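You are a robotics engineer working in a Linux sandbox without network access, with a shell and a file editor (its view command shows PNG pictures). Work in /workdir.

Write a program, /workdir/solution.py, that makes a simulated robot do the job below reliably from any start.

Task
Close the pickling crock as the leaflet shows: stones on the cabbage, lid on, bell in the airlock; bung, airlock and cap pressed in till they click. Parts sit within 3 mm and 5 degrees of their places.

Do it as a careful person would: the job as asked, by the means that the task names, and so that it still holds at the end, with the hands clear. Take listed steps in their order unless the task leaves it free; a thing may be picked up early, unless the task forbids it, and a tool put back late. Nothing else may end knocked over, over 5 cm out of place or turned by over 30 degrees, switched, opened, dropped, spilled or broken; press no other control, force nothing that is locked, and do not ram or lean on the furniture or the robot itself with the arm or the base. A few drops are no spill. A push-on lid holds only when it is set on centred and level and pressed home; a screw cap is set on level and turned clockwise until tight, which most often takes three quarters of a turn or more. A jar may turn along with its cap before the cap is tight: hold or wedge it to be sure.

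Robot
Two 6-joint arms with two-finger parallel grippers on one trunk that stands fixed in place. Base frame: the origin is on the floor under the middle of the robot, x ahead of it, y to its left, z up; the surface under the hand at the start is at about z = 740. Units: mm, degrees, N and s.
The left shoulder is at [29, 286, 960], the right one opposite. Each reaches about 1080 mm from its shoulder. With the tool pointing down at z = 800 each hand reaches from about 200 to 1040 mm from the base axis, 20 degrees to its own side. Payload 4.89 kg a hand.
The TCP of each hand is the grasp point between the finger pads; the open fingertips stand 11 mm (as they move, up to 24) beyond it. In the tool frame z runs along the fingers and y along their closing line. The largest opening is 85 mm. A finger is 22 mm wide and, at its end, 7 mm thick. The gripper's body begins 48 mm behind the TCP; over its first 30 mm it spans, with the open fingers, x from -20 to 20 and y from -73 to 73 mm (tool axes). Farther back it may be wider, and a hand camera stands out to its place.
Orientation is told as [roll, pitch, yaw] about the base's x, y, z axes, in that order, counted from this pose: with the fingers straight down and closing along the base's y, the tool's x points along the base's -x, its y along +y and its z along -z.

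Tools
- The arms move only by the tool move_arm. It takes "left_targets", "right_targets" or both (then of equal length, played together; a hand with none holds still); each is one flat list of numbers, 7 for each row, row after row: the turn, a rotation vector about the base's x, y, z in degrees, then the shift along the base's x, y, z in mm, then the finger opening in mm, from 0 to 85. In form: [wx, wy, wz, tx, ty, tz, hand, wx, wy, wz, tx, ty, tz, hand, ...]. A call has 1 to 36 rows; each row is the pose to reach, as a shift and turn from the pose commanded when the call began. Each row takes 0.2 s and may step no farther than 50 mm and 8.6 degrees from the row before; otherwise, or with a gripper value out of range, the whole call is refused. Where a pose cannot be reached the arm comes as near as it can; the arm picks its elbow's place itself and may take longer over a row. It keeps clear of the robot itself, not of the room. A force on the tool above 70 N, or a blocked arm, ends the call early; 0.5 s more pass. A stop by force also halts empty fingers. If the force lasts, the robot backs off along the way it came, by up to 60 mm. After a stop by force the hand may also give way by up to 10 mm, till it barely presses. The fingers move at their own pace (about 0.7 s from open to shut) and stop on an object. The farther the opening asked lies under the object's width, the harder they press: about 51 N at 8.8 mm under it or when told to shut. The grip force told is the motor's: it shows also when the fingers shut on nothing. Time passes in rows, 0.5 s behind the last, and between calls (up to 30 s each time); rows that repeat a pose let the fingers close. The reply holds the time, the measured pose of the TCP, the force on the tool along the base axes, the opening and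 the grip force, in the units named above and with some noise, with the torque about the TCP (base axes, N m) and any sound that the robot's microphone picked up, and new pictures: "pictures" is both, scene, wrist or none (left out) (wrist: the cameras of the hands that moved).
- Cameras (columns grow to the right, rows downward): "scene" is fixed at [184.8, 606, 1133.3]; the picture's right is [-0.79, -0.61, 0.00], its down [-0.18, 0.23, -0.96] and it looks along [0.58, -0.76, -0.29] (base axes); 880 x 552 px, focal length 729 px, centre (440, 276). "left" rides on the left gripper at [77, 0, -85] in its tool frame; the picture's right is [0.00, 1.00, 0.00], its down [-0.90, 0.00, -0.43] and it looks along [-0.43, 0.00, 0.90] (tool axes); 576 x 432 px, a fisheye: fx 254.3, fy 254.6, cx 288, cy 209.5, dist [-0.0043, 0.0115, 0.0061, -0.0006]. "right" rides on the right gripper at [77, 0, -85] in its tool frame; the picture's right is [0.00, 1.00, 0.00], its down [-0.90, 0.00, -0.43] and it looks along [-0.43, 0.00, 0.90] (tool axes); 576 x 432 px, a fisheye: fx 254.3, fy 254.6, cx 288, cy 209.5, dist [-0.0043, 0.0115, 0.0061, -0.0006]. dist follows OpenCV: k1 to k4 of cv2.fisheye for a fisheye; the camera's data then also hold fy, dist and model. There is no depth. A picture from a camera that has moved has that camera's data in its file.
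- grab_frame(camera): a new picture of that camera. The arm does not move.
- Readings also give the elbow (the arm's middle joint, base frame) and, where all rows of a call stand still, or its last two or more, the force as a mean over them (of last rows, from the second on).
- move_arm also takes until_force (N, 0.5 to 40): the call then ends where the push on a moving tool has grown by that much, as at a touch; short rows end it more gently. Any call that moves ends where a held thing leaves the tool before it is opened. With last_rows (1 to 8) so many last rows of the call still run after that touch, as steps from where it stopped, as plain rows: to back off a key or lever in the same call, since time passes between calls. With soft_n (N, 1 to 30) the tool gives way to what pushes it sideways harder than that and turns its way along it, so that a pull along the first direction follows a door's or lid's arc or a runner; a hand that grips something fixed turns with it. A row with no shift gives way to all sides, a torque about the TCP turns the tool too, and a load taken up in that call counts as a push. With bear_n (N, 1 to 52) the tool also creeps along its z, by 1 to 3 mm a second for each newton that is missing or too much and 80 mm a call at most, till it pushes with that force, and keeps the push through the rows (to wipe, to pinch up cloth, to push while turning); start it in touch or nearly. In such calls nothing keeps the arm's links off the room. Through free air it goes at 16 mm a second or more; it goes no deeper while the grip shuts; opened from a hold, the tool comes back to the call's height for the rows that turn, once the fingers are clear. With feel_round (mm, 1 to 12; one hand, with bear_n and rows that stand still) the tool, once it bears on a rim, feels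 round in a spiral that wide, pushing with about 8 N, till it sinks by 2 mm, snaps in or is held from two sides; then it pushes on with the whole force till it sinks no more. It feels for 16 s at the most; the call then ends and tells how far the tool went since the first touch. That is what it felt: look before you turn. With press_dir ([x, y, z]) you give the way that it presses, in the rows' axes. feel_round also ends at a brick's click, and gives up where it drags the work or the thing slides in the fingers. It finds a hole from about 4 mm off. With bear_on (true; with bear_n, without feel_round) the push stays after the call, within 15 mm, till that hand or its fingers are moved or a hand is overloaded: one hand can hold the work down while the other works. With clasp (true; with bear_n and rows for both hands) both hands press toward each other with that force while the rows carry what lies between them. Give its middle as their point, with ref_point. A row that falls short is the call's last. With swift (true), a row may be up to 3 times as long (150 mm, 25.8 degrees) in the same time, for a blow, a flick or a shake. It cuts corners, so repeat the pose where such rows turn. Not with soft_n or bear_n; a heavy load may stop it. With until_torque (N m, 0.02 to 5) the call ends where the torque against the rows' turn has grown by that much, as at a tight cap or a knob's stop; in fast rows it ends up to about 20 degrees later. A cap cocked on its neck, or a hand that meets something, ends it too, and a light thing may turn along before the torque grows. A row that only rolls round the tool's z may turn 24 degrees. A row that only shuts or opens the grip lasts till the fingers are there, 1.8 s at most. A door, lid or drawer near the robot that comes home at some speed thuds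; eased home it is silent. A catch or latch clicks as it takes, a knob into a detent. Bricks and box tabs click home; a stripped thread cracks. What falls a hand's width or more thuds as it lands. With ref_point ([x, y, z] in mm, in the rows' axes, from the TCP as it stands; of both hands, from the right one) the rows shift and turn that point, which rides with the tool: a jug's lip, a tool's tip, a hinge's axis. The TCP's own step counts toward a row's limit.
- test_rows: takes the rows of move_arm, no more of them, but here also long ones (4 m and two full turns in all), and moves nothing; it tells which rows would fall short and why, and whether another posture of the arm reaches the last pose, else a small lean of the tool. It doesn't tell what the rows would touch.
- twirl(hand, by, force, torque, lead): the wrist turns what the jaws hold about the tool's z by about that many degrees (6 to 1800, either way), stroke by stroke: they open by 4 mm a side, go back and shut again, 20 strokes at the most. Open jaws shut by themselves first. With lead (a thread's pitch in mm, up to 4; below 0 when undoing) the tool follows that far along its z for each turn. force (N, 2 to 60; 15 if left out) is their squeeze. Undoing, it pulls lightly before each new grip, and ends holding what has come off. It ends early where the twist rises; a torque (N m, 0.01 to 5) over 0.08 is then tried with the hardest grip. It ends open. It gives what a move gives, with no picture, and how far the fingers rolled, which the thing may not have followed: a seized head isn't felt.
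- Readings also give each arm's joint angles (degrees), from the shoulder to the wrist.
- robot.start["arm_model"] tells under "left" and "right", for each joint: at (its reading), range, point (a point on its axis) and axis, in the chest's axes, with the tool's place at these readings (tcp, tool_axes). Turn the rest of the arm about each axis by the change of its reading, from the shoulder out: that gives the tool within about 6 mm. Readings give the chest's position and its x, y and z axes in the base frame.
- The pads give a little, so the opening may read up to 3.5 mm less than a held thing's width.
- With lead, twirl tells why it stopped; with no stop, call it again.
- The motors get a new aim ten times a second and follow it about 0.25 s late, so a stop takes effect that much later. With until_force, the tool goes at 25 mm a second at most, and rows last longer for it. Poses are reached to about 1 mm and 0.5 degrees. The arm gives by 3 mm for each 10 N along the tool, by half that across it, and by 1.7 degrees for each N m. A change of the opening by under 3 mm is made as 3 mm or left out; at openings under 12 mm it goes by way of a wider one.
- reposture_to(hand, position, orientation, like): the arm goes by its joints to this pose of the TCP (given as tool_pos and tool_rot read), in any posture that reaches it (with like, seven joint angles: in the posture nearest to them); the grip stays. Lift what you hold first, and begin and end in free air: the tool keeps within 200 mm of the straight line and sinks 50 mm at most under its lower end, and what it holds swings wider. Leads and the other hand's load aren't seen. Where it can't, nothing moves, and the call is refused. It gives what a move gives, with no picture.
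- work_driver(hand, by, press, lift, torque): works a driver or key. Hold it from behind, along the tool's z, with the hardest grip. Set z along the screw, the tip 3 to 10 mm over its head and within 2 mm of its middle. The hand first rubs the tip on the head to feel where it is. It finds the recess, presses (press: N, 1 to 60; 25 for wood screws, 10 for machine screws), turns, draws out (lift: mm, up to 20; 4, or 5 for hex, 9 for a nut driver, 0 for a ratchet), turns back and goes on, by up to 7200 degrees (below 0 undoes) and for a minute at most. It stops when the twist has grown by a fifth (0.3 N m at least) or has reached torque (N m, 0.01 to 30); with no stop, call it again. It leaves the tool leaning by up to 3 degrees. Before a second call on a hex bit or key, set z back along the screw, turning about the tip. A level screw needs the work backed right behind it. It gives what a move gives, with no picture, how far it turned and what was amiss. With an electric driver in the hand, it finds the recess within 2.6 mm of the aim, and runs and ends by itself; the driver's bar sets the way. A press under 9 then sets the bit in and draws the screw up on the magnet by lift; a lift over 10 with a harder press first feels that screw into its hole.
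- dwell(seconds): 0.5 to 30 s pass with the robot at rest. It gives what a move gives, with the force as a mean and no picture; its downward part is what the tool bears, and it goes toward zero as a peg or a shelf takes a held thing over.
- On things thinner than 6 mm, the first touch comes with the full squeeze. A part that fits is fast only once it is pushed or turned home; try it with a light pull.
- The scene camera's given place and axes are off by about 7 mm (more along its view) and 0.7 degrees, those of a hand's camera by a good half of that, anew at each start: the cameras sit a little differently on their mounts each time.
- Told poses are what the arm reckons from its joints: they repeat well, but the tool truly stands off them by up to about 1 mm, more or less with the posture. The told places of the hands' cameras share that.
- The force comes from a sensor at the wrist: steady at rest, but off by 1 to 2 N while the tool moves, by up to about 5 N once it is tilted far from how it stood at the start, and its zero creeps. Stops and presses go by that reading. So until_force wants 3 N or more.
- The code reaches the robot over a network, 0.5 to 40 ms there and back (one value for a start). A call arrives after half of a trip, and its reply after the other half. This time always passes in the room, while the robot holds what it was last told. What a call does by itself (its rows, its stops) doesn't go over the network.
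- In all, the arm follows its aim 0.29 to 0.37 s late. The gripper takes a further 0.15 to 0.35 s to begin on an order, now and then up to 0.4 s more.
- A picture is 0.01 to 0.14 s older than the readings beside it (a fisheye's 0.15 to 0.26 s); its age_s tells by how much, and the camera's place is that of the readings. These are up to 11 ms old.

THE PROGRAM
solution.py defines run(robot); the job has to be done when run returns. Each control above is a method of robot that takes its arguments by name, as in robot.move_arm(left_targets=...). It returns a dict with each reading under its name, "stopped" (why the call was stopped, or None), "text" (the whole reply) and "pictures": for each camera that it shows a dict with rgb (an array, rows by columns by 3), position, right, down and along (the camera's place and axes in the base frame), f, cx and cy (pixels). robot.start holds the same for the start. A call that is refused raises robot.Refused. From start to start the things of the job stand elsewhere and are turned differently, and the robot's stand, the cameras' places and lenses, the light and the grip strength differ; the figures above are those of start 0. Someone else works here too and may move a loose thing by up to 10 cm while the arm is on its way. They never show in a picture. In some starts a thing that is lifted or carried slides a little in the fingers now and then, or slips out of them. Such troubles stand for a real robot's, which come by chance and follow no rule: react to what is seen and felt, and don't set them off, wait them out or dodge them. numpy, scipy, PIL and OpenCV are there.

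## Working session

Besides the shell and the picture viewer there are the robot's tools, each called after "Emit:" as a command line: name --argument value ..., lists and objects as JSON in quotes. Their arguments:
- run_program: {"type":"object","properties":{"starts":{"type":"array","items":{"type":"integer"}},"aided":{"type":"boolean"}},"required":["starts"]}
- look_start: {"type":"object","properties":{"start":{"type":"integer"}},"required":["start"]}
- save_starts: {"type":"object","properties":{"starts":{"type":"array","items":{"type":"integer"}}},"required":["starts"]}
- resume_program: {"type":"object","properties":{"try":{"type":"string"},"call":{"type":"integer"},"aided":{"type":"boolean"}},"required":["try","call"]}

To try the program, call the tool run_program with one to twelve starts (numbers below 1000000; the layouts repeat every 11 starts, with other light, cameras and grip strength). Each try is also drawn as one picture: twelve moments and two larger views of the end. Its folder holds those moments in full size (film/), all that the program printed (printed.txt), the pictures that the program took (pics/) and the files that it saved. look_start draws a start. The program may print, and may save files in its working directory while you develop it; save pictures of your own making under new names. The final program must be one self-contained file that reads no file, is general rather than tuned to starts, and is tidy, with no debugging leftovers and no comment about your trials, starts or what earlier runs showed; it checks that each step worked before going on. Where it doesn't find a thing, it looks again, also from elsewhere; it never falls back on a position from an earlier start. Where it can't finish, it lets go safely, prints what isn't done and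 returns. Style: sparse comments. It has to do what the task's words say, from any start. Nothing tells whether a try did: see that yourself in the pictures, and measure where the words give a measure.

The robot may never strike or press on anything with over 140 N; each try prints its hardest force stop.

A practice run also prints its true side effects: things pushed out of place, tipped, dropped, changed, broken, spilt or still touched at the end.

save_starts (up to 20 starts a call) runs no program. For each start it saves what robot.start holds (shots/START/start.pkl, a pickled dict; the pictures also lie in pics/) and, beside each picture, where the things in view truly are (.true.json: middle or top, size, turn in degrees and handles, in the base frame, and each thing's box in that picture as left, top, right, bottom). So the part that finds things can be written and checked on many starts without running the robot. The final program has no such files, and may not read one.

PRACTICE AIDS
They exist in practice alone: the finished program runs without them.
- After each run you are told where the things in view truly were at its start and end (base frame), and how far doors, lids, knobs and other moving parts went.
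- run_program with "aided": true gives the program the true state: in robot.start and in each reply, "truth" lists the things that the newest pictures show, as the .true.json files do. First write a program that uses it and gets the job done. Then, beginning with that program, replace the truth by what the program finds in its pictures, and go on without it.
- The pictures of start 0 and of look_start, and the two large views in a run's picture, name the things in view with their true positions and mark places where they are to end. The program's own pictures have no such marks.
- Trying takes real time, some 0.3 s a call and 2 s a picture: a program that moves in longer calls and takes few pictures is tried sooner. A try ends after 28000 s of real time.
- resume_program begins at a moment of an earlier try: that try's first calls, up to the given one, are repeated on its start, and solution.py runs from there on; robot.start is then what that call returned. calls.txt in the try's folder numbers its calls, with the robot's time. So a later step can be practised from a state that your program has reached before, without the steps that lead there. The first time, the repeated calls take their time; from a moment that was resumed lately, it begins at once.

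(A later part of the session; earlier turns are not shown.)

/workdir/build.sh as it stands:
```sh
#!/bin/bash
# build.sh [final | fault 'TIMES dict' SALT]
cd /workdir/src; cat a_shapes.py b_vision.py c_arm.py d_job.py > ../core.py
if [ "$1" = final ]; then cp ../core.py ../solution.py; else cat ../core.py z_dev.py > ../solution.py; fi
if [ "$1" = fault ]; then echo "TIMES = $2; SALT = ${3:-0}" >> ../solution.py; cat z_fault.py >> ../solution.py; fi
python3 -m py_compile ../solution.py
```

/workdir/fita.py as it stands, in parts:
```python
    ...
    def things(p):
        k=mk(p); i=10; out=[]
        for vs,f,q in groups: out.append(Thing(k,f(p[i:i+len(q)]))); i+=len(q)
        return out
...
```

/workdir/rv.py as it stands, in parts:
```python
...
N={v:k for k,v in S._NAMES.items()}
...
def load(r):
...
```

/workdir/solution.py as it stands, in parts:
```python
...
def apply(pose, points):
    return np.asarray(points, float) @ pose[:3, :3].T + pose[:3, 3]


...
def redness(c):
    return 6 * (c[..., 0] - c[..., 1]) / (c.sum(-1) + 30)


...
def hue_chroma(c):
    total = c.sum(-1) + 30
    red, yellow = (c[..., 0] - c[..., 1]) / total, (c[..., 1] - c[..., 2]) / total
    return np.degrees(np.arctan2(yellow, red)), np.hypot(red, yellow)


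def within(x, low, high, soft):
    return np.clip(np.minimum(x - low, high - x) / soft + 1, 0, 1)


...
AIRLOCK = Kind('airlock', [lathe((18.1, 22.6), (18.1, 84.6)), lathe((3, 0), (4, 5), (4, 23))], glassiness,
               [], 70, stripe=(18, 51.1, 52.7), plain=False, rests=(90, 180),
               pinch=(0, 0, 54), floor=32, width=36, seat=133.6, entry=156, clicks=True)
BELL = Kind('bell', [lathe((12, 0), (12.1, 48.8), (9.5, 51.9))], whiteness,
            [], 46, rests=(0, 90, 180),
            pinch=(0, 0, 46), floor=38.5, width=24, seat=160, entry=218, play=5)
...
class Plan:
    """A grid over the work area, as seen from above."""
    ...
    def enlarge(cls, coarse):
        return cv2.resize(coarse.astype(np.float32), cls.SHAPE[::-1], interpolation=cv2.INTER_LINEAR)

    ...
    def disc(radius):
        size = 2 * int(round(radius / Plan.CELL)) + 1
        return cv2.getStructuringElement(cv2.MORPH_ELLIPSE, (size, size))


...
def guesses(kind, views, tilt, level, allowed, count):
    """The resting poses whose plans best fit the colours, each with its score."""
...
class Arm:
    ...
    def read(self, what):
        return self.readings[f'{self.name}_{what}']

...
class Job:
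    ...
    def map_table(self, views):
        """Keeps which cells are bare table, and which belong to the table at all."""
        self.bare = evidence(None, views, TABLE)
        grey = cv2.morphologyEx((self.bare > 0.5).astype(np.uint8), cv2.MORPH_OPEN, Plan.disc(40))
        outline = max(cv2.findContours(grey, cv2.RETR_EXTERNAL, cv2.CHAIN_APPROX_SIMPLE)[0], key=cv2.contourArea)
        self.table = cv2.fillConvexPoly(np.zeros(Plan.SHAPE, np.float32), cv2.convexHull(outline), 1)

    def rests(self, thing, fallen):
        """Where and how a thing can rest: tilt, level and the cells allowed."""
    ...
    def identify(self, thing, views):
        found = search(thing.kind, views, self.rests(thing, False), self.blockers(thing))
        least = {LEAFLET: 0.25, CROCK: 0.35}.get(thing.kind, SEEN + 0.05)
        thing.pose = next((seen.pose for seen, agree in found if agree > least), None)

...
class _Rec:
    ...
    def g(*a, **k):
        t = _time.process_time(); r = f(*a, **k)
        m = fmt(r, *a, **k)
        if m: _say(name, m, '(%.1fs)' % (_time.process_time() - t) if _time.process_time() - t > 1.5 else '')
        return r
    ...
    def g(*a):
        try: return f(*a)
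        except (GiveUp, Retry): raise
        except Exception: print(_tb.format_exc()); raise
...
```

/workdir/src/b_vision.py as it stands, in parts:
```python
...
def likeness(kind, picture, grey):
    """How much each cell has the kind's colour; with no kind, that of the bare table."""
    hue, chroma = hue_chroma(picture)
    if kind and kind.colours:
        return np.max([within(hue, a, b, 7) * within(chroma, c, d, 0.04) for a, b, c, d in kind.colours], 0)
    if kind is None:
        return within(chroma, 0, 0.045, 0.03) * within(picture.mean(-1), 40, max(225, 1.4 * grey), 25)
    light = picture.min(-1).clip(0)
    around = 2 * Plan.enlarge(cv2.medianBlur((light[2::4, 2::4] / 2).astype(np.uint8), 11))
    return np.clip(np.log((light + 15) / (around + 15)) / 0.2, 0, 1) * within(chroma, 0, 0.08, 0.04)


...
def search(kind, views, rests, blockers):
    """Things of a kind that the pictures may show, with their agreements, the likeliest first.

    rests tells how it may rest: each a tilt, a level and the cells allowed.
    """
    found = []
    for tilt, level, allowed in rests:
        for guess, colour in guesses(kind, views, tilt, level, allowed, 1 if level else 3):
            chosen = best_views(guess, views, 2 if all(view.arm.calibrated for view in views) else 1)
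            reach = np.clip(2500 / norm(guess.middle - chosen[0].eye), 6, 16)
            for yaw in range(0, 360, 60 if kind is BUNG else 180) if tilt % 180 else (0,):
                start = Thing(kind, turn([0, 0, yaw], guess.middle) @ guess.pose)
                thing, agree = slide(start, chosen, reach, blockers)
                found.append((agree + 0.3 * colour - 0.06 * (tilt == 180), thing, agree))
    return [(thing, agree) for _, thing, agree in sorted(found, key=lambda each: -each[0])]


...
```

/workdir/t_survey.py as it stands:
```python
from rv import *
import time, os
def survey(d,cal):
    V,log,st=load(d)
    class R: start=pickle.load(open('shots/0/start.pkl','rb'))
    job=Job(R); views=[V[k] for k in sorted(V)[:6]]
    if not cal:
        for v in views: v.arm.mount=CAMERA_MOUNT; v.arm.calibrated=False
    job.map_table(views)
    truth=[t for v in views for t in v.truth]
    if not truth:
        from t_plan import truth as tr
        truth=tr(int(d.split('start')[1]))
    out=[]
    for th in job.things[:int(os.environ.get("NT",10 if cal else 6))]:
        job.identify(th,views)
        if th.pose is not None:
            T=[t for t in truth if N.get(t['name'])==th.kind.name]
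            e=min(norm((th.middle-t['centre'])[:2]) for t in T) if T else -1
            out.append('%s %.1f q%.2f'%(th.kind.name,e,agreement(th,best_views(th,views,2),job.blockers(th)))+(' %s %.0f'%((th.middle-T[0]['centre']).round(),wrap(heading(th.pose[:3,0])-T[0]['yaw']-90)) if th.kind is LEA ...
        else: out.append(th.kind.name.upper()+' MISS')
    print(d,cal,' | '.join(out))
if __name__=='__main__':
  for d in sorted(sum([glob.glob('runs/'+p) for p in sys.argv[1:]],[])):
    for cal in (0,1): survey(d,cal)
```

View /workdir/v/a.png

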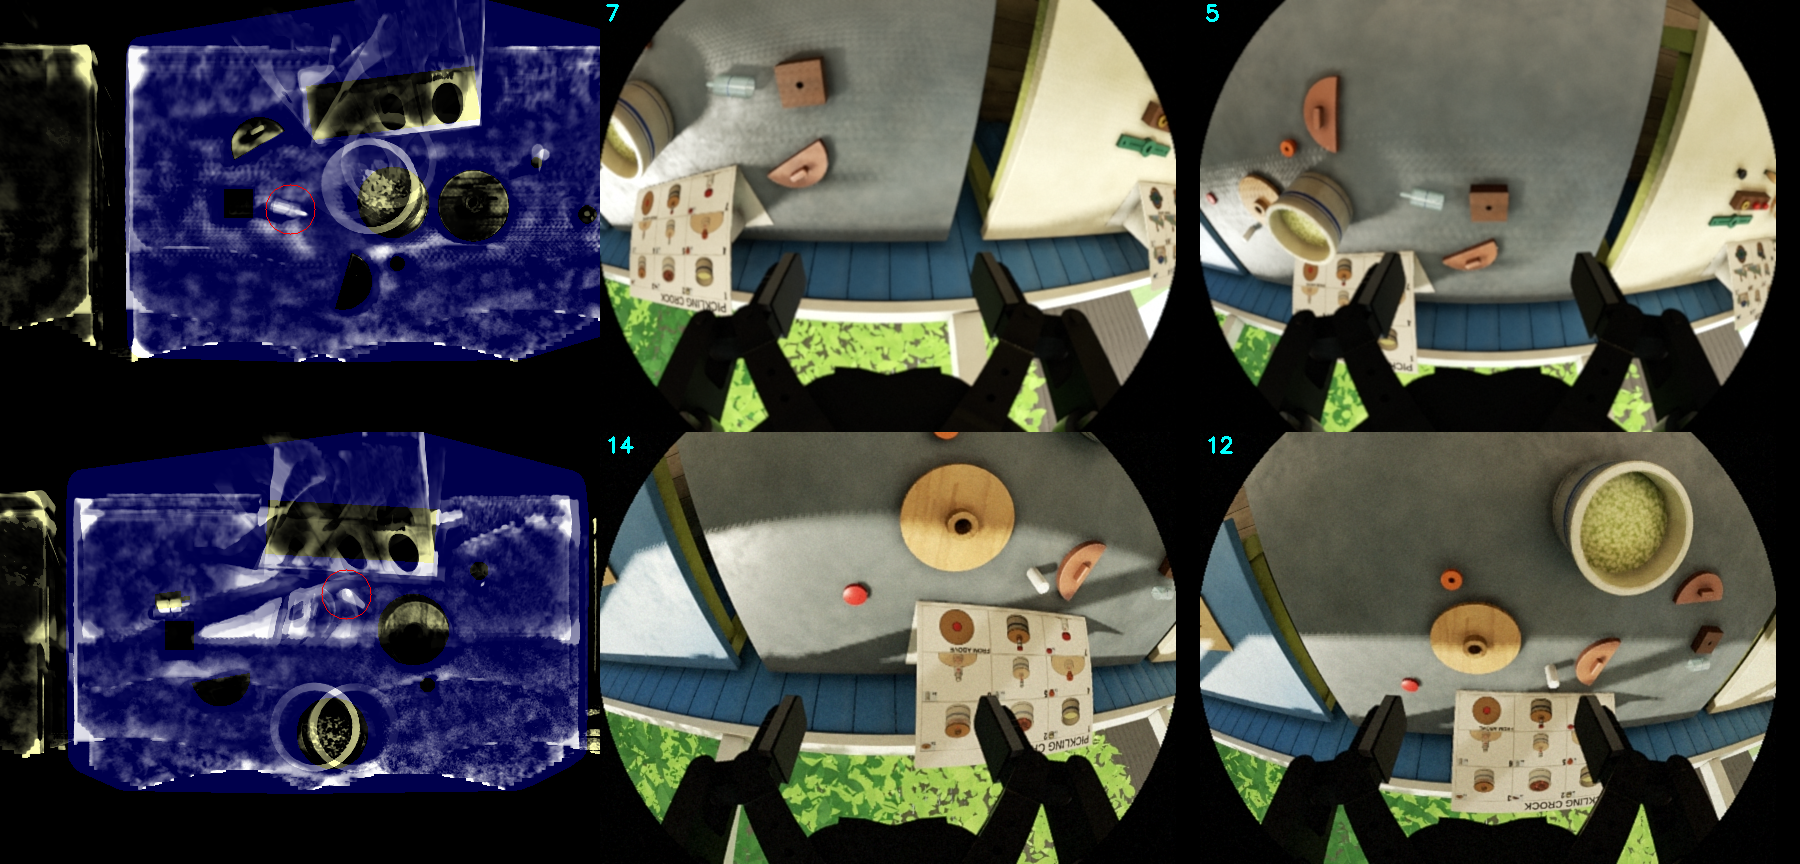

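```bash
cd /workdir && cat > t_rank.py <<'E'
from rv import *
import solution as S
base=S.likeness
def med(x,scale): return Plan.enlarge(cv2.medianBlur(np.clip(x[2::4,2::4]*scale,0,255).astype(np.uint8),11))/scale
def mk(op,cy):
    def f(kind,picture,grey):
        if kind is None or kind.colours: return base(kind,picture,grey)
        hue,chroma=hue_chroma(picture); light=picture.min(-1).clip(0); around=med(light,0.5)
        if op: around=np.maximum(around,Plan.enlarge(cv2.morphologyEx(cv2.blur(light,(3,3))[2::4,2::4],cv2.MORPH_OPEN,Plan.disc(op/4))))
        v=np.log((light+15)/(around+15))/0.2
        if cy and kind is AIRLOCK: v=v*0.7-redness(picture)*cy
        return np.clip(v,0,1)*within(chroma,0,0.08,0.04)
    return f
variants={'now':mk(0,0),'op30':mk(30,0),'op30c4':mk(30,4),'op30c8':mk(30,8)}
for d in sorted(sum([glob.glob('runs/'+p) for p in sys.argv[1:]],[])):
    V,log,st=load(d); views=[V[j] for j in sorted(V)[:6]]
    class R: start=st
    job=Job(R); job.map_table(views); S.likeness=base
    txt=open(d+'/log.txt').read()
    import io,contextlib
    with contextlib.redirect_stdout(io.StringIO()):
        for th in job.things[:7]: job.identify(th,views)
    out=d[5:]
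    for th in job.things[7:9]:
        T=[t for v in V.values() for t in v.truth if N.get(t['name'])==th.kind.name][0]['centre']; out+=' | '+th.kind.name
        for name,f in variants.items():
            if th.kind is BELL and 'c' in name: continue
            S.likeness=f; g=guesses(th.kind,views,*job.rests(th,False)[0],12)
            hit=[i for i,(t,s) in enumerate(g) if norm((t.middle-T)[:2])<22]; oth=[s for t,s in g if norm((t.middle-T)[:2])>=50]
            out+='  %s'%('%d:%.2f/%.2f'%(hit[0],g[hit[0]][1],max(oth+[0])) if hit else 'MISS/%.2f'%max(oth+[0]))
    print(out,flush=True)
E
python3 t_rank.py '035*' '034_start[16]?' '034_start125' > /tmp/a.txt & python3 t_rank.py '027*'; wait; cat /tmp/a.txt
```

```text
027_start43 | airlock  0:0.71/0.68  0:0.71/0.68  0:0.68/0.64  0:0.60/0.51 | bell  0:0.83/0.59  0:0.83/0.61
027_start44 | airlock  0:0.80/0.63  0:0.80/0.63  0:0.83/0.61  0:0.82/0.54 | bell  0:0.84/0.74  0:0.84/0.67
027_start45 | airlock  0:0.86/0.67  0:0.87/0.67  0:0.76/0.68  0:0.60/0.58 | bell  0:0.78/0.63  0:0.78/0.63
027_start46 | airlock  0:0.82/0.70  0:0.82/0.70  0:0.80/0.62  0:0.74/0.65 | bell  0:0.88/0.60  0:0.88/0.61
027_start47 | airlock  0:0.75/0.64  0:0.75/0.60  0:0.83/0.49  0:0.86/0.54 | bell  0:0.78/0.70  0:0.79/0.79
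027_start48 | airlock  0:0.84/0.67  0:0.84/0.67  0:0.86/0.66  0:0.85/0.64 | bell  0:0.81/0.67  0:0.81/0.68
027_start49 | airlock  0:0.81/0.67  0:0.81/0.63  0:0.86/0.52  0:0.90/0.58 | bell  0:0.85/0.72  0:0.86/0.68
027_start50 | airlock  0:0.77/0.63  0:0.77/0.63  0:0.67/0.59  0:0.49/0.48 | bell  0:0.78/0.68  0:0.78/0.67
027_start51 | airlock  0:0.79/0.66  0:0.79/0.66  0:0.81/0.51  0:0.77/0.55 | bell  0:0.88/0.67  0:0.88/0.76
027_start52 | airlock  0:0.83/0.60  0:0.83/0.59  0:0.86/0.44  0:0.83/0.51 | bell  0:0.80/0.65  0:0.81/0.61
027_start53 | airlock  0:0.86/0.65  0:0.86/0.65  0:0.87/0.63  0:0.85/0.60 | bell  0:0.80/0.67  0:0.80/0.66
027_start54 | airlock  0:0.75/0.68  0:0.75/0.68  0:0.70/0.65  0:0.61/0.56 | bell  0:0.84/0.66  0:0.84/0.75
034_start125 | airlock  0:0.86/0.71  0:0.86/0.69  0:0.86/0.71  0:0.83/0.69 | bell  0:0.84/0.66  0:0.85/0.80
034_start19 | airlock  0:0.86/0.67  0:0.86/0.67  0:0.87/0.64  0:0.84/0.63 | bell  0:0.81/0.63  0:0.81/0.59
034_start60 | airlock  0:0.83/0.63  0:0.83/0.63  0:0.84/0.61  0:0.87/0.59 | bell  0:0.82/0.69  0:0.82/0.70
034_start64 | airlock  0:0.85/0.65  0:0.85/0.65  0:0.86/0.63  0:0.84/0.60 | bell  0:0.80/0.67  0:0.80/0.73
035_start109 | airlock  0:0.75/0.75  0:0.75/0.75  0:0.75/0.63  0:0.74/0.53 | bell  0:0.84/0.61  0:0.84/0.58
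035_start118 | airlock  0:0.85/0.76  0:0.85/0.73  0:0.87/0.73  0:0.86/0.68 | bell  0:0.80/0.58  0:0.80/0.55
035_start120 | airlock  0:0.72/0.68  0:0.72/0.68  0:0.71/0.68  0:0.67/0.62 | bell  0:0.86/0.59  0:0.86/0.62
035_start127 | airlock  0:0.79/0.76  0:0.80/0.67  0:0.77/0.64  1:0.59/0.54 | bell  0:0.77/0.65  0:0.77/0.65
035_start133 | airlock  2:0.66/0.68  1:0.63/0.68  0:0.69/0.65  0:0.68/0.59 | bell  4:0.61/0.70  3:0.62/0.72
035_start134 | airlock  0:0.85/0.76  0:0.85/0.76  0:0.86/0.61  0:0.84/0.52 | bell  0:0.87/0.62  0:0.87/0.60
035_start3 | airlock  0:0.86/0.65  0:0.86/0.62  0:0.87/0.73  0:0.86/0.75 | bell  0:0.82/0.67  0:0.84/0.70
035_start9 | airlock  MISS/0.68  MISS/0.62  0:0.61/0.55  0:0.68/0.58 | bell  0:0.78/0.76  1:0.78/0.80
```

```bash
cd /workdir && python3 - <<'E'
p='src/b_vision.py'; s=open(p).read()
s=s.replace("""    return np.clip(np.log((light + 15) / (around + 15)) / 0.2, 0, 1) * within(chroma, 0, 0.08, 0.04)
""","""    pale = 5 * np.log((light + 15) / (around + 15))
    if kind is AIRLOCK:
        pale = 0.8 * pale - 3.5 * redness(picture)
    return np.clip(pale, 0, 1) * within(chroma, 0, 0.08, 0.04)
""")
s=s.replace("""allowed, 1 if level else 3):""","""allowed, 1 if level else 3 if kind.colours else 8):""")
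open(p,'w').write(s)
E
./build.sh; python3 t_survey.py '035*' '034_start[16]?' | grep "^runs.* 1 leaf" | sed 's/leaflet.*holder/../' > /tmp/a.txt & python3 t_survey.py '027*' | grep "^runs.* 1 leaf"| sed 's/leaflet.*holder/../'; wait; cat /tmp/a.txt
```

```text
runs/027_start43 1 .. 0.4 q0.99 | bung 1.2 q0.79 | airlock 0.3 q0.65 | bell 0.8 q1.00 | cap 0.6 q0.88
runs/027_start44 1 .. 0.4 q0.93 | bung 0.7 q0.84 | airlock 2.4 q0.63 | bell 1.3 q1.00 | cap 0.2 q0.90
runs/027_start45 1 .. 0.4 q0.98 | bung 0.4 q0.86 | airlock 1.2 q0.72 | bell 1.2 q1.00 | cap 0.3 q0.97
runs/027_start46 1 .. 0.5 q0.99 | bung 1.0 q0.95 | airlock 0.5 q0.62 | bell 1.1 q0.83 | cap 0.3 q0.95
runs/027_start47 1 .. 0.7 q0.99 | bung 0.6 q0.93 | airlock 1.9 q0.60 | bell 0.7 q1.00 | cap 1.4 q0.99
runs/027_start48 1 .. 1.2 q0.99 | bung 0.3 q0.81 | airlock 1.4 q0.81 | bell 1.2 q1.00 | cap 1.6 q0.98
runs/027_start49 1 .. 0.7 q0.96 | bung 1.2 q0.99 | airlock 1.7 q0.66 | bell 0.4 q0.95 | cap 0.2 q0.98
runs/027_start50 1 .. 0.3 q0.98 | bung 1.0 q0.89 | airlock 1.6 q0.65 | bell 0.4 q1.00 | cap 1.0 q0.98
runs/027_start51 1 .. 1.2 q0.99 | bung 1.0 q0.90 | airlock 2.4 q0.71 | bell 1.7 q1.00 | cap 1.9 q0.89
runs/027_start52 1 .. 1.0 q1.00 | bung 0.3 q0.86 | airlock 1.0 q0.66 | bell 1.9 q1.00 | cap 0.5 q0.93
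runs/027_start53 1 .. 0.8 q1.00 | bung 1.0 q0.87 | airlock 1.5 q0.70 | bell 0.1 q1.00 | cap 0.6 q0.96
runs/027_start54 1 .. 0.6 q0.99 | bung 0.7 q0.87 | airlock 0.6 q0.72 | bell 0.3 q1.00 | cap 0.5 q0.86
runs/034_start19 1 .. 0.8 q0.99 | bung 1.3 q0.81 | airlock 1.1 q0.71 | bell 0.9 q1.00 | cap 1.5 q0.92
runs/034_start60 1 .. 0.6 q0.95 | bung 0.9 q0.64 | airlock 1.7 q0.65 | bell 1.1 q1.00 | cap 1.9 q0.98
runs/034_start64 1 .. 0.7 q0.99 | bung 0.6 q0.95 | airlock 1.8 q0.66 | bell 0.3 q1.00 | cap 0.7 q0.95
runs/035_start109 1 .. 0.3 q0.99 | bung 1.1 q0.86 | airlock 0.7 q0.83 | bell 1.8 q1.00 | cap 1.5 q0.92
runs/035_start118 1 .. 0.6 q0.99 | bung 0.6 q0.81 | airlock 0.9 q0.68 | bell 1.2 q1.00 | cap 0.6 q0.94
runs/035_start120 1 .. 0.7 q0.98 | bung 1.2 q0.83 | airlock 0.5 q0.62 | bell 0.9 q1.00 | cap 0.7 q0.97
runs/035_start127 1 .. 0.9 q1.00 | bung 0.8 q0.84 | airlock 1.2 q0.79 | bell 1.2 q1.00 | cap 1.1 q0.89
runs/035_start133 1 .. 1.1 q0.99 | bung 0.5 q0.83 | airlock 2.3 q0.66 | bell 1.1 q0.91 | cap 0.6 q0.91
runs/035_start134 1 .. 1.2 q0.99 | bung 0.4 q0.91 | airlock 1.5 q0.65 | bell 0.9 q1.00 | cap 0.9 q0.95
runs/035_start3 1 .. 0.7 q0.99 | bung 1.2 q0.93 | airlock 0.5 q0.73 | bell 1.4 q0.93 | cap 1.9 q0.92
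runs/035_start9 1 .. 2.3 q0.97 | bung 1.3 q0.93 | airlock 1.6 q0.54 | bell 1.5 q0.74 | cap 1.6 q0.96
```

```bash
cd /workdir && ./build.sh final && awk 'length>120 {print FILENAME": "FNR": "length}' solution.py; grep -n -E "truth|open\(|pickle|import |#" solution.py; python3 -m pyflakes solution.py 2>&1 | head; diff -r src_v2 src; wc solution.py
```

```text
solution.py: 641: 121
6:from dataclasses import dataclass, field
7:from functools import lru_cache
8:from itertools import product
10:import cv2
11:import numpy as np
12:from numpy.linalg import inv, norm
13:from scipy.optimize import differential_evolution
14:from scipy.spatial.transform import Rotation
17:SEEN = 0.45     # the agreement of edges from which a thing counts as seen
30:# ---------------------------------------------------------------- geometry
119:# ---------------------------------------------------------------- colours
159:# ---------------------------------------------------------------- the things
166:    tint: object                # grows across the outline, from outside in
167:    colours: list               # ranges of hue and chroma; none for a white thing
168:    face: float                 # height of the face that shows most from above
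169:    hole: tuple = None          # radius and height of its mouth, and how vague that edge is
170:    stripe: tuple = None        # radius, low and high edge of a dark line round it
171:    plain: bool = True          # of one colour all over
173:    rests: tuple = (0,)         # the tilts at which it stays on a level surface, the usual one first
174:    pinch: tuple = (0, 0, 0)    # where the pads best hold it
175:    floor: float = 0            # the height on it that the fingertips stay above
177:    seat: float = 0             # height of its foot over the table in the closed crock
178:    entry: float = 0            # height of the mouth that it goes into
179:    play: float = 2.5           # how far from its seat it may be seen to sit
193:DRAWINGS = {45: (-135, 0), 101: (-135, 135), 209: (-135, 0)}    # the leaflet's brown spots: heights and their ys
223:    askew: bool = False         # it leans on something
224:    balked: list = field(default_factory=list)      # tool poses from which taking it has failed
263:# ---------------------------------------------------------------- the hand
296:# ---------------------------------------------------------------- seeing
710:# ---------------------------------------------------------------- moving
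906:# ---------------------------------------------------------------- choosing grasps
1036:# ---------------------------------------------------------------- the job
1071:    # ------------------------------------------------------------ finding
1271:    # ------------------------------------------------------------ planning
1355:    # ------------------------------------------------------------ handling
python3.13: No module named pyflakes
diff -r src_v2/a_shapes.py src/a_shapes.py
192c192,193
<                [], 0, plain=False, round=False)
---
>                [(10, 66, 0.08, 0.4)], 0, plain=False, round=False)
> DRAWINGS = {45: (-135, 0), 101: (-135, 135), 209: (-135, 0)}    # the leaflet's brown spots: heights and their ys
diff -r src_v2/b_vision.py src/b_vision.py
224,225c224,227
<     if best.kind is STONE and agreement(Thing(HANDLE, best.pose), views, blockers) < 0.25:
<         best.pose = best.pose @ turn([0, 180, 0], [0, 0, 8])
---
>     if best.kind is STONE:
>         handle = max(agreement(Thing(HANDLE, best.pose), [view], blockers) for view in views)
>         if handle < (0.42 if best.tilt > 22 else 0.25):
>             best.pose = best.pose @ turn([0, 180, 0], [0, 0, 8])
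311,312d312
<     if kind is LEAFLET:
<         return np.clip(4 * np.log((picture.max(-1).clip(0) + 15) / (grey + 15)) - 0.6, 0, 1)
319c319,322
<     return np.clip(np.log((light + 15) / (around + 15)) / 0.2, 0, 1) * within(chroma, 0, 0.08, 0.04)
---
>     pale = 5 * np.log((light + 15) / (around + 15))
>     if kind is AIRLOCK:
>         pale = 0.8 * pale - 3.5 * redness(picture)
>     return np.clip(pale, 0, 1) * within(chroma, 0, 0.08, 0.04)
331,338c334,339
< def footprint(kind, pose):
<     """Kernels that average over a thing's plan and over a band around it."""
<     def plan(parts):
<         grid = np.zeros((2 * size + 1, 2 * size + 1), np.uint8)
<         for part in parts:
<             cells = np.rint(apply(pose, part)[:, 1::-1] / Plan.CELL + size).astype(np.int32)
<             cv2.fillConvexPoly(grid, cv2.convexHull(cells), 1)
<         return grid
---
> def patches(kind, tilt):
>     """Where a thing shows its colour: for each height, the shapes of the patches."""
>     if kind is LEAFLET:
>         return {z: [ring(18, z) + [z / 2 + 4, y, 0] for y in ys] for z, ys in DRAWINGS.items()}
>     height = Thing(kind, resting(kind, tilt, [0, 0, 0])).middle[2] if tilt else kind.face
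>     return {height: [ring(76, 0)] if kind is CROCK else kind.parts}
339a341,343
> 
> def footprint(kind, shapes, pose):
>     """A kernel that weighs the plan of some shapes against a band around it."""
341,344c345,350
<     mask = plan([ring(76, 0)] if kind is CROCK else kind.parts)
<     band = cv2.dilate(mask, Plan.disc(16)) - cv2.dilate(mask, Plan.disc(4))
<     telling = plan([box((-30, 20), (-240, 240), [0])]) if kind is LEAFLET else 1
<     return [(kernel / kernel.sum()).astype(np.float32) for kernel in (mask * telling, band * telling)]
---
>     mask = np.zeros((2 * size + 1, 2 * size + 1), np.float32)
>     for shape in shapes:
>         cv2.fillConvexPoly(mask, cv2.convexHull(np.rint(apply(pose, shape)[:, 1::-1] / Plan.CELL + size).astype(int)), 1)
>     inner, outer = (20, 40) if kind is LEAFLET else (4, 16)
>     band = cv2.dilate(mask, Plan.disc(outer)) - cv2.dilate(mask, Plan.disc(inner))
>     return mask / mask.sum() - 0.8 * band / band.sum()
349,350c355
<     height = Thing(kind, resting(kind, tilt, [0, 0, 0])).middle[2] if tilt else kind.face
<     colour = evidence(kind, views, TABLE + level + height)
---
>     layers = [(evidence(kind, views, TABLE + level + z), shapes) for z, shapes in patches(kind, tilt).items()]
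354,355c359,360
<         inside, band = footprint(kind, resting(kind, tilt, [0, 0, 0], yaw))
<         score = cv2.filter2D(colour, -1, inside - 0.8 * band)
---
>         pose = resting(kind, tilt, [0, 0, 0], yaw)
>         score = np.mean([cv2.filter2D(colour, -1, footprint(kind, shapes, pose)) for colour, shapes in layers], 0)
381c386
<         for guess, colour in guesses(kind, views, tilt, level, allowed, 1 if level else 3):
---
>         for guess, colour in guesses(kind, views, tilt, level, allowed, 1 if level else 3 if kind.colours else 8):
384c389
<             for yaw in (0, 180) if tilt % 180 else (0,):
---
>             for yaw in range(0, 360, 60 if kind is BUNG else 180) if tilt % 180 else (0,):
diff -r src_v2/d_job.py src/d_job.py
206c206
<             hidden = [self.crock] + self.stones if self.lid.done else []
---
>             hidden = [self.leaflet] + ([self.crock] + self.stones) * self.lid.done
 1643  9525 77685 solution.py
```

```bash
cd /workdir && python3 - <<'E'
p='src/b_vision.py'; s=open(p).read()
s=s.replace("""        cv2.fillConvexPoly(mask, cv2.convexHull(np.rint(apply(pose, shape)[:, 1::-1] / Plan.CELL + size).astype(int)), 1)
""","""        cells = np.rint(apply(pose, shape)[:, 1::-1] / Plan.CELL + size).astype(np.int32)
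        cv2.fillConvexPoly(mask, cv2.convexHull(cells), 1)
""")
open(p,'w').write(s)
E
./build.sh final && awk 'length>120' solution.py; md5sum solution.py; python3 - <<'E'
import ast,re
src=open('/workdir/solution.py').read(); t=ast.parse(src)
names=[n.name for n in ast.walk(t) if isinstance(n,(ast.FunctionDef,ast.ClassDef))]+[x.id for n in t.body if isinstance(n,ast.Assign) for x in n.targets if isinstance(x,ast.Name)]
print('unused:',[n for n in set(names) if len(re.findall(r'\b'+n+r'\b',src))<2])
E
```

```text
c45b11d443fb0bc70fc5fc7a125a53d6  solution.py
unused: ['__post_init__']
```

View /workdir/start0/pics/000_scene.png

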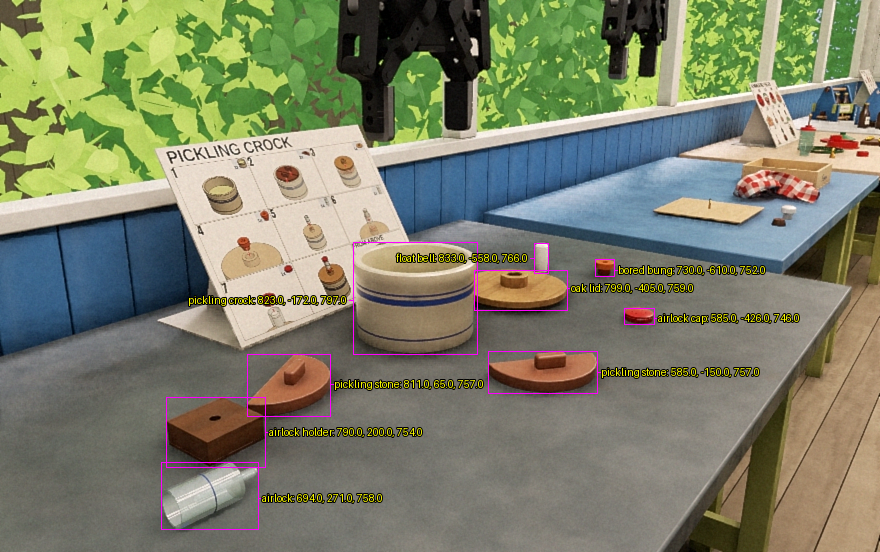

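Emit:
run_program --starts '[200,201,202,203,204,205,206,207,208,209,210,211]'

```text
start 200: the program ran to its end; ended at 307 s after 162 calls; force stops 0; side effects: none; picture: runs/036_start200/film.png
truly, at the start (base frame, mm): pickling crock middle [818.0, -131.0, 797.0], turned -4.0 degrees; pickling stone middle [766.0, 195.0, 757.0], turned 180.0 degrees; pickling stone middle [937.0, 268.0, 757.0], turned -86.0 degrees; oak lid middle [768.0, -402.0, 759.0], turned 90.0 degrees; float bell middle [502.0, -274.0, 766.0], turned -122.0 degrees; bored bung middle [558.0, -330.0, 752.0], turned -141.0 degrees; airlock middle [754.0, 63.0, 758.0], turned -90.0 degrees; airlock cap middle [674.0, -242.0, 746.0], turned 146.0 degrees; airlock holder middle [790.0, 300.0, 754.0], turned -90.0 degrees
truly, at the end (base frame, mm): pickling crock middle [818.0, -131.0, 797.0], turned -4.0 degrees; oak lid middle [818.0, -132.0, 866.0], turned 123.0 degrees; float bell middle [818.0, -132.0, 926.0], turned -105.0 degrees; bored bung middle [818.0, -132.0, 884.0], turned -129.0 degrees; airlock middle [818.0, -132.0, 916.0], turned 158.0 degrees; airlock cap middle [818.0, -132.0, 956.0], turned 176.0 degrees
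The crock is closed.

start 201: the program ran to its end; ended at 382 s after 201 calls; force stops 0; side effects: none; picture: runs/036_start201/film.png
truly, at the start (base frame, mm): pickling crock middle [878.0, -140.0, 797.0], turned 97.0 degrees; pickling stone middle [582.0, -25.0, 757.0], turned 122.0 degrees; pickling stone middle [815.0, 50.0, 757.0], turned 16.0 degrees; oak lid middle [873.0, -377.0, 759.0], turned -68.0 degrees; float bell middle [689.0, -234.0, 766.0], turned 30.0 degrees; bored bung middle [717.0, -322.0, 752.0], turned -107.0 degrees; airlock middle [857.0, 175.0, 758.0], turned 1.0 degrees; airlock cap middle [978.0, -563.0, 746.0], turned 112.0 degrees; airlock holder middle [840.0, 250.0, 754.0], turned -90.0 degrees
truly, at the end (base frame, mm): pickling crock middle [878.0, -140.0, 797.0], turned 97.0 degrees; oak lid middle [878.0, -140.0, 866.0], turned -57.0 degrees; float bell middle [879.0, -140.0, 926.0], turned 50.0 degrees; bored bung middle [878.0, -140.0, 884.0], turned -93.0 degrees; airlock middle [878.0, -140.0, 916.0], turned 110.0 degrees; airlock cap middle [878.0, -140.0, 956.0], turned 142.0 degrees
Trying again: the fingers met something on the way to the airlock.
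The crock is closed.

start 202: the program ran to its end; ended at 287 s after 167 calls; force stops 0; side effects: none; picture: runs/036_start202/film.png
truly, at the start (base frame, mm): pickling crock middle [837.0, -227.0, 797.0], turned -17.0 degrees; pickling stone middle [666.0, -34.0, 757.0], turned -14.0 degrees; pickling stone middle [904.0, -21.0, 757.0], turned 24.0 degrees; oak lid middle [669.0, -561.0, 759.0], turned 62.0 degrees; float bell middle [675.0, -392.0, 766.0], turned 154.0 degrees; bored bung middle [646.0, -297.0, 752.0], turned -145.0 degrees; airlock middle [707.0, 106.0, 758.0], turned 171.0 degrees; airlock cap middle [954.0, -425.0, 746.0], turned 136.0 degrees; airlock holder middle [840.0, 150.0, 754.0], turned -90.0 degrees
truly, at the end (base frame, mm): pickling crock middle [837.0, -227.0, 797.0], turned -17.0 degrees; pickling stone middle [838.0, -190.0, 825.0], turned 0.0 degrees; pickling stone middle [837.0, -265.0, 825.0], turned 179.0 degrees; oak lid middle [836.0, -228.0, 866.0], turned 92.0 degrees; float bell middle [837.0, -228.0, 926.0], turned 171.0 degrees; bored bung middle [836.0, -228.0, 884.0], turned -144.0 degrees; airlock middle [836.0, -228.0, 916.0], turned 180.0 degrees; airlock cap middle [836.0, -228.0, 956.0], turned 152.0 degrees
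The crock is closed.

start 203: the program ran to its end; ended at 258 s after 148 calls; force stops 0; side effects: none; picture: runs/036_start203/film.png
truly, at the start (base frame, mm): pickling crock middle [795.0, -172.0, 797.0], turned -90.0 degrees; pickling stone middle [696.0, 120.0, 757.0], turned 96.0 degrees; pickling stone middle [832.0, 42.0, 757.0], turned 125.0 degrees; oak lid middle [789.0, -406.0, 759.0], turned 60.0 degrees; float bell middle [626.0, -128.0, 766.0], turned 48.0 degrees; bored bung middle [602.0, -502.0, 752.0], turned -58.0 degrees; airlock middle [541.0, -135.0, 758.0], turned 34.0 degrees; airlock cap middle [893.0, -591.0, 746.0], turned 63.0 degrees; airlock holder middle [790.0, 200.0, 754.0], turned -90.0 degrees
truly, at the end (base frame, mm): pickling crock middle [795.0, -172.0, 797.0], turned -90.0 degrees; pickling stone middle [763.0, -191.0, 825.0], turned 120.0 degrees; oak lid middle [794.0, -173.0, 866.0], turned 87.0 degrees; float bell middle [794.0, -173.0, 926.0], turned 49.0 degrees; bored bung middle [794.0, -173.0, 884.0], turned -21.0 degrees; airlock middle [794.0, -173.0, 916.0], turned -165.0 degrees; airlock cap middle [794.0, -173.0, 956.0], turned 93.0 degrees
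The crock is closed.

start 204: the program ran to its end; ended at 325 s after 168 calls; force stops 0; side effects: none; picture: runs/036_start204/film.png
truly, at the start (base frame, mm): pickling crock middle [827.0, -86.0, 797.0], turned -177.0 degrees; pickling stone middle [589.0, 36.0, 757.0], turned -173.0 degrees; pickling stone middle [845.0, 112.0, 757.0], turned -152.0 degrees; oak lid middle [783.0, -322.0, 759.0], turned -65.0 degrees; float bell middle [695.0, -173.0, 766.0], turned -95.0 degrees; bored bung middle [695.0, -115.0, 752.0], turned -97.0 degrees; airlock middle [899.0, 241.0, 758.0], turned -38.0 degrees; airlock cap middle [662.0, -524.0, 746.0], turned -7.0 degrees; airlock holder middle [790.0, 250.0, 754.0], turned -90.0 degrees
truly, at the end (base frame, mm): pickling crock middle [827.0, -86.0, 797.0], turned -177.0 degrees; oak lid middle [828.0, -86.0, 866.0], turned -50.0 degrees; float bell middle [829.0, -86.0, 926.0], turned -96.0 degrees; bored bung middle [828.0, -86.0, 884.0], turned -113.0 degrees; airlock middle [828.0, -86.0, 916.0], turned 159.0 degrees; airlock cap middle [828.0, -86.0, 956.0], turned 23.0 degrees
The crock is closed.

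start 205: the program ran to its end; ended at 284 s after 160 calls; force stops 0; side effects: none; picture: runs/036_start205/film.png
truly, at the start (base frame, mm): pickling crock middle [840.0, -97.0, 797.0], turned 86.0 degrees; pickling stone middle [898.0, 94.0, 757.0], turned 162.0 degrees; pickling stone middle [704.0, 121.0, 757.0], turned -104.0 degrees; oak lid middle [837.0, -298.0, 759.0], turned -89.0 degrees; float bell middle [707.0, -431.0, 766.0], turned 62.0 degrees; bored bung middle [639.0, -17.0, 752.0], turned 155.0 degrees; airlock middle [805.0, 399.0, 758.0], turned 163.0 degrees; airlock cap middle [778.0, -558.0, 746.0], turned 1.0 degrees; airlock holder middle [788.0, 285.0, 754.0], turned -114.0 degrees
truly, at the end (base frame, mm): pickling crock middle [840.0, -97.0, 797.0], turned 86.0 degrees; oak lid middle [840.0, -98.0, 866.0], turned -75.0 degrees; float bell middle [840.0, -98.0, 926.0], turned 95.0 degrees; bored bung middle [840.0, -98.0, 884.0], turned 139.0 degrees; airlock middle [840.0, -98.0, 916.0], turned 41.0 degrees; airlock cap middle [840.0, -98.0, 956.0], turned 31.0 degrees
The crock is closed.

start 206: the program ran to its end; ended at 481 s after 238 calls; force stops 0; side effects: none; picture: runs/036_start206/film.png
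truly, at the start (base frame, mm): pickling crock middle [856.0, -311.0, 797.0], turned 0.0 degrees; pickling stone middle [664.0, 122.0, 757.0], turned 116.0 degrees; pickling stone middle [868.0, -50.0, 757.0], turned 102.0 degrees; oak lid middle [551.0, -290.0, 759.0], turned 161.0 degrees; float bell middle [778.0, 66.0, 766.0], turned 56.0 degrees; bored bung middle [589.0, -133.0, 752.0], turned 26.0 degrees; airlock middle [646.0, 285.0, 758.0], turned 124.0 degrees; airlock cap middle [880.0, -466.0, 746.0], turned 116.0 degrees; airlock holder middle [790.0, 300.0, 754.0], turned -90.0 degrees
truly, at the end (base frame, mm): pickling crock middle [856.0, -311.0, 797.0], turned 0.0 degrees; oak lid middle [856.0, -311.0, 866.0], turned 160.0 degrees; float bell middle [856.0, -312.0, 926.0], turned 26.0 degrees; bored bung middle [856.0, -311.0, 884.0], turned 11.0 degrees; airlock middle [856.0, -311.0, 916.0], turned -104.0 degrees; airlock cap middle [856.0, -311.0, 956.0], turned 41.0 degrees
Trying again: the right arm stopped in row 5 (right hand): the held thing left the tool; the commanded pose is now the measured one.
Trying again: the right arm stopped in row 5 (right hand): the held thing left the tool; the commanded pose is now the measured one.
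Trying again: the left arm stopped in row 17 (left hand): the held thing left the tool; the commanded pose is now the measured one.
Trying again: the airlock is not where it was.
The crock is closed.

start 207: the program ran to its end; ended at 306 s after 167 calls; force stops 0; side effects: none; picture: runs/036_start207/film.png
truly, at the start (base frame, mm): pickling crock middle [792.0, -235.0, 797.0], turned -90.0 degrees; pickling stone middle [586.0, -145.0, 757.0], turned 163.0 degrees; pickling stone middle [965.0, 115.0, 757.0], turned -60.0 degrees; oak lid middle [783.0, -436.0, 759.0], turned -89.0 degrees; float bell middle [891.0, -593.0, 766.0], turned -4.0 degrees; bored bung middle [639.0, -246.0, 752.0], turned -14.0 degrees; airlock middle [774.0, 21.0, 758.0], turned 74.0 degrees; airlock cap middle [761.0, -720.0, 746.0], turned 174.0 degrees; airlock holder middle [790.0, 150.0, 754.0], turned -90.0 degrees
truly, at the end (base frame, mm): pickling crock middle [792.0, -235.0, 797.0], turned -90.0 degrees; oak lid middle [791.0, -235.0, 866.0], turned -72.0 degrees; float bell middle [792.0, -236.0, 926.0], turned 8.0 degrees; bored bung middle [791.0, -235.0, 884.0], turned -12.0 degrees; airlock middle [791.0, -235.0, 916.0], turned 150.0 degrees; airlock cap middle [791.0, -235.0, 956.0], turned -158.0 degrees
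Trying again: the right arm stopped in row 5 (right hand): the held thing left the tool; the commanded pose is now the measured one.
The crock is closed.

start 208: the program ran to its end; ended at 278 s after 157 calls; force stops 0; side effects: none; picture: runs/036_start208/film.png
truly, at the start (base frame, mm): pickling crock middle [822.0, -129.0, 797.0], turned -76.0 degrees; pickling stone middle [617.0, 87.0, 757.0], turned -98.0 degrees; pickling stone middle [758.0, 95.0, 757.0], turned -131.0 degrees; oak lid middle [895.0, -363.0, 759.0], turned 99.0 degrees; float bell middle [904.0, -527.0, 766.0], turned -11.0 degrees; bored bung middle [641.0, -101.0, 752.0], turned -60.0 degrees; airlock middle [886.0, 51.0, 758.0], turned 56.0 degrees; airlock cap middle [637.0, -395.0, 746.0], turned 173.0 degrees
truly, at the end (base frame, mm): pickling crock middle [822.0, -129.0, 797.0], turned -76.0 degrees; oak lid middle [822.0, -130.0, 866.0], turned 114.0 degrees; float bell middle [822.0, -130.0, 926.0], turned 21.0 degrees; bored bung middle [822.0, -130.0, 884.0], turned -57.0 degrees; airlock middle [822.0, -130.0, 916.0], turned 166.0 degrees; airlock cap middle [822.0, -130.0, 956.0], turned -156.0 degrees
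The crock is closed.

start 209: the program ran to its end; ended at 465 s after 228 calls; force stops 0; side effects: none; picture: runs/036_start209/film.png
truly, at the start (base frame, mm): pickling crock middle [823.0, -172.0, 797.0], turned -71.0 degrees; pickling stone middle [585.0, -150.0, 757.0], turned 52.0 degrees; pickling stone middle [811.0, 64.0, 757.0], turned 116.0 degrees; oak lid middle [799.0, -405.0, 759.0], turned -88.0 degrees; float bell middle [833.0, -558.0, 766.0], turned 20.0 degrees; bored bung middle [729.0, -610.0, 752.0], turned -159.0 degrees; airlock middle [695.0, 271.0, 758.0], turned 84.0 degrees; airlock cap middle [584.0, -426.0, 746.0], turned -94.0 degrees; airlock holder middle [790.0, 200.0, 754.0], turned -90.0 degrees
truly, at the end (base frame, mm): pickling crock middle [823.0, -172.0, 797.0], turned -71.0 degrees; oak lid middle [821.0, -172.0, 866.0], turned -58.0 degrees; float bell middle [821.0, -172.0, 926.0], turned 49.0 degrees; bored bung middle [821.0, -172.0, 884.0], turned -111.0 degrees; airlock middle [821.0, -172.0, 916.0], turned 160.0 degrees; airlock cap middle [821.0, -172.0, 956.0], turned -63.0 degrees
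Trying again: the right arm stopped in row 7 (right hand): the held thing left the tool; the commanded pose is now the measured one.
Trying again: the right arm stopped in row 7 (right hand): the held thing left the tool; the commanded pose is now the measured one.
Trying again: the bung did not stay where it was put.
The crock is closed.

start 210: the program ran to its end; ended at 294 s after 157 calls; force stops 0; side effects: none; picture: runs/036_start210/film.png
truly, at the start (base frame, mm): pickling crock middle [545.0, -83.0, 797.0], turned -55.0 degrees; pickling stone middle [649.0, 189.0, 757.0], turned 100.0 degrees; pickling stone middle [863.0, -26.0, 757.0], turned 167.0 degrees; oak lid middle [804.0, -285.0, 759.0], turned 175.0 degrees; float bell middle [892.0, -118.0, 766.0], turned 81.0 degrees; bored bung middle [667.0, -320.0, 752.0], turned 177.0 degrees; airlock middle [878.0, 315.0, 758.0], turned 97.0 degrees; airlock cap middle [952.0, -449.0, 746.0], turned -131.0 degrees; airlock holder middle [790.0, 300.0, 754.0], turned -90.0 degrees
truly, at the end (base frame, mm): pickling crock middle [545.0, -83.0, 797.0], turned -55.0 degrees; oak lid middle [545.0, -83.0, 866.0], turned -170.0 degrees; float bell middle [545.0, -83.0, 926.0], turned 82.0 degrees; bored bung middle [545.0, -83.0, 884.0], turned -166.0 degrees; airlock middle [545.0, -83.0, 916.0], turned 150.0 degrees; airlock cap middle [545.0, -83.0, 956.0], turned -101.0 degrees
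Trying again: the stone is not where it was.
The crock is closed.

start 211: the program ran to its end; ended at 352 s after 199 calls; force stops 0; side effects: none; picture: runs/036_start211/film.png
truly, at the start (base frame, mm): pickling crock middle [818.0, -131.0, 797.0], turned -4.0 degrees; pickling stone middle [766.0, 195.0, 757.0], turned 180.0 degrees; pickling stone middle [937.0, 267.0, 757.0], turned -86.0 degrees; oak lid middle [767.0, -402.0, 759.0], turned 90.0 degrees; float bell middle [502.0, -274.0, 766.0], turned -122.0 degrees; bored bung middle [558.0, -331.0, 752.0], turned -141.0 degrees; airlock middle [754.0, 63.0, 758.0], turned -90.0 degrees; airlock cap middle [674.0, -242.0, 746.0], turned 146.0 degrees; airlock holder middle [790.0, 300.0, 754.0], turned -90.0 degrees
truly, at the end (base frame, mm): pickling crock middle [818.0, -131.0, 797.0], turned -4.0 degrees; oak lid middle [817.0, -131.0, 866.0], turned 123.0 degrees; float bell middle [816.0, -131.0, 926.0], turned -106.0 degrees; bored bung middle [817.0, -131.0, 884.0], turned -129.0 degrees; airlock middle [817.0, -131.0, 916.0], turned 139.0 degrees; airlock cap middle [817.0, -131.0, 956.0], turned 146.0 degrees
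Trying again: a stone has shifted.
The crock is closed.
```

```bash
cd /workdir && ls runs/036_start211 runs/036_start211/film; ls runs/036_start211/pics | wc -l; ls runs/036_start211/pics | grep true | head -3; sed -n 55,110p runs/036_start211/calls.txt | cut -c1-150
```

```text
runs/036_start211:
calls.txt
film
film.png
pics
printed.txt
solution.py

runs/036_start211/film:
00_0s.png
01_19s.png
02_43s.png
03_74s.png
04_99s.png
05_123s.png
06_146s.png
07_175s.png
08_206s.png
09_256s.png
10_304s.png
11_352s.png
116
55 109.7 s grab_frame
56 114.2 s move_arm
57 117.8 s move_arm
58 117.8 s grab_frame
59 119.5 s move_arm
60 122.9 s move_arm
61 122.9 s grab_frame
62 126.0 s move_arm
63 126.0 s grab_frame
64 129.0 s move_arm
65 129.0 s grab_frame
66 134.4 s move_arm
67 134.4 s grab_frame
68 136.7 s move_arm
69 136.7 s grab_frame
70 138.8 s move_arm
71 140.4 s move_arm
72 140.4 s grab_frame
73 145.8 s move_arm
74 147.4 s move_arm
75 148.8 s move_arm
76 150.6 s move_arm
77 150.6 s grab_frame
78 152.9 s move_arm
79 152.9 s grab_frame
80 155.8 s move_arm
81 155.8 s grab_frame
82 158.0 s move_arm
83 158.0 s grab_frame
84 159.9 s move_arm
85 163.3 s move_arm
86 163.3 s grab_frame
87 166.3 s move_arm
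88 168.0 s move_arm
89 169.2 s move_arm
90 170.4 s move_arm
91 170.4 s grab_frame
92 173.6 s move_arm
93 173.6 s grab_frame
94 175.4 s move_arm
95 175.4 s grab_frame
96 177.3 s move_arm
97 181.2 s move_arm
98 181.2 s grab_frame
99 184.4 s move_arm
100 185.6 s move_arm
101 186.8 s move_arm
102 188.0 s move_arm
103 189.3 s move_arm
104 190.5 s move_arm
105 191.7 s move_arm
106 192.9 s move_arm
107 194.2 s move_arm
108 195.4 s move_arm
109 196.6 s move_arm
110 198.2 s move_arm
```

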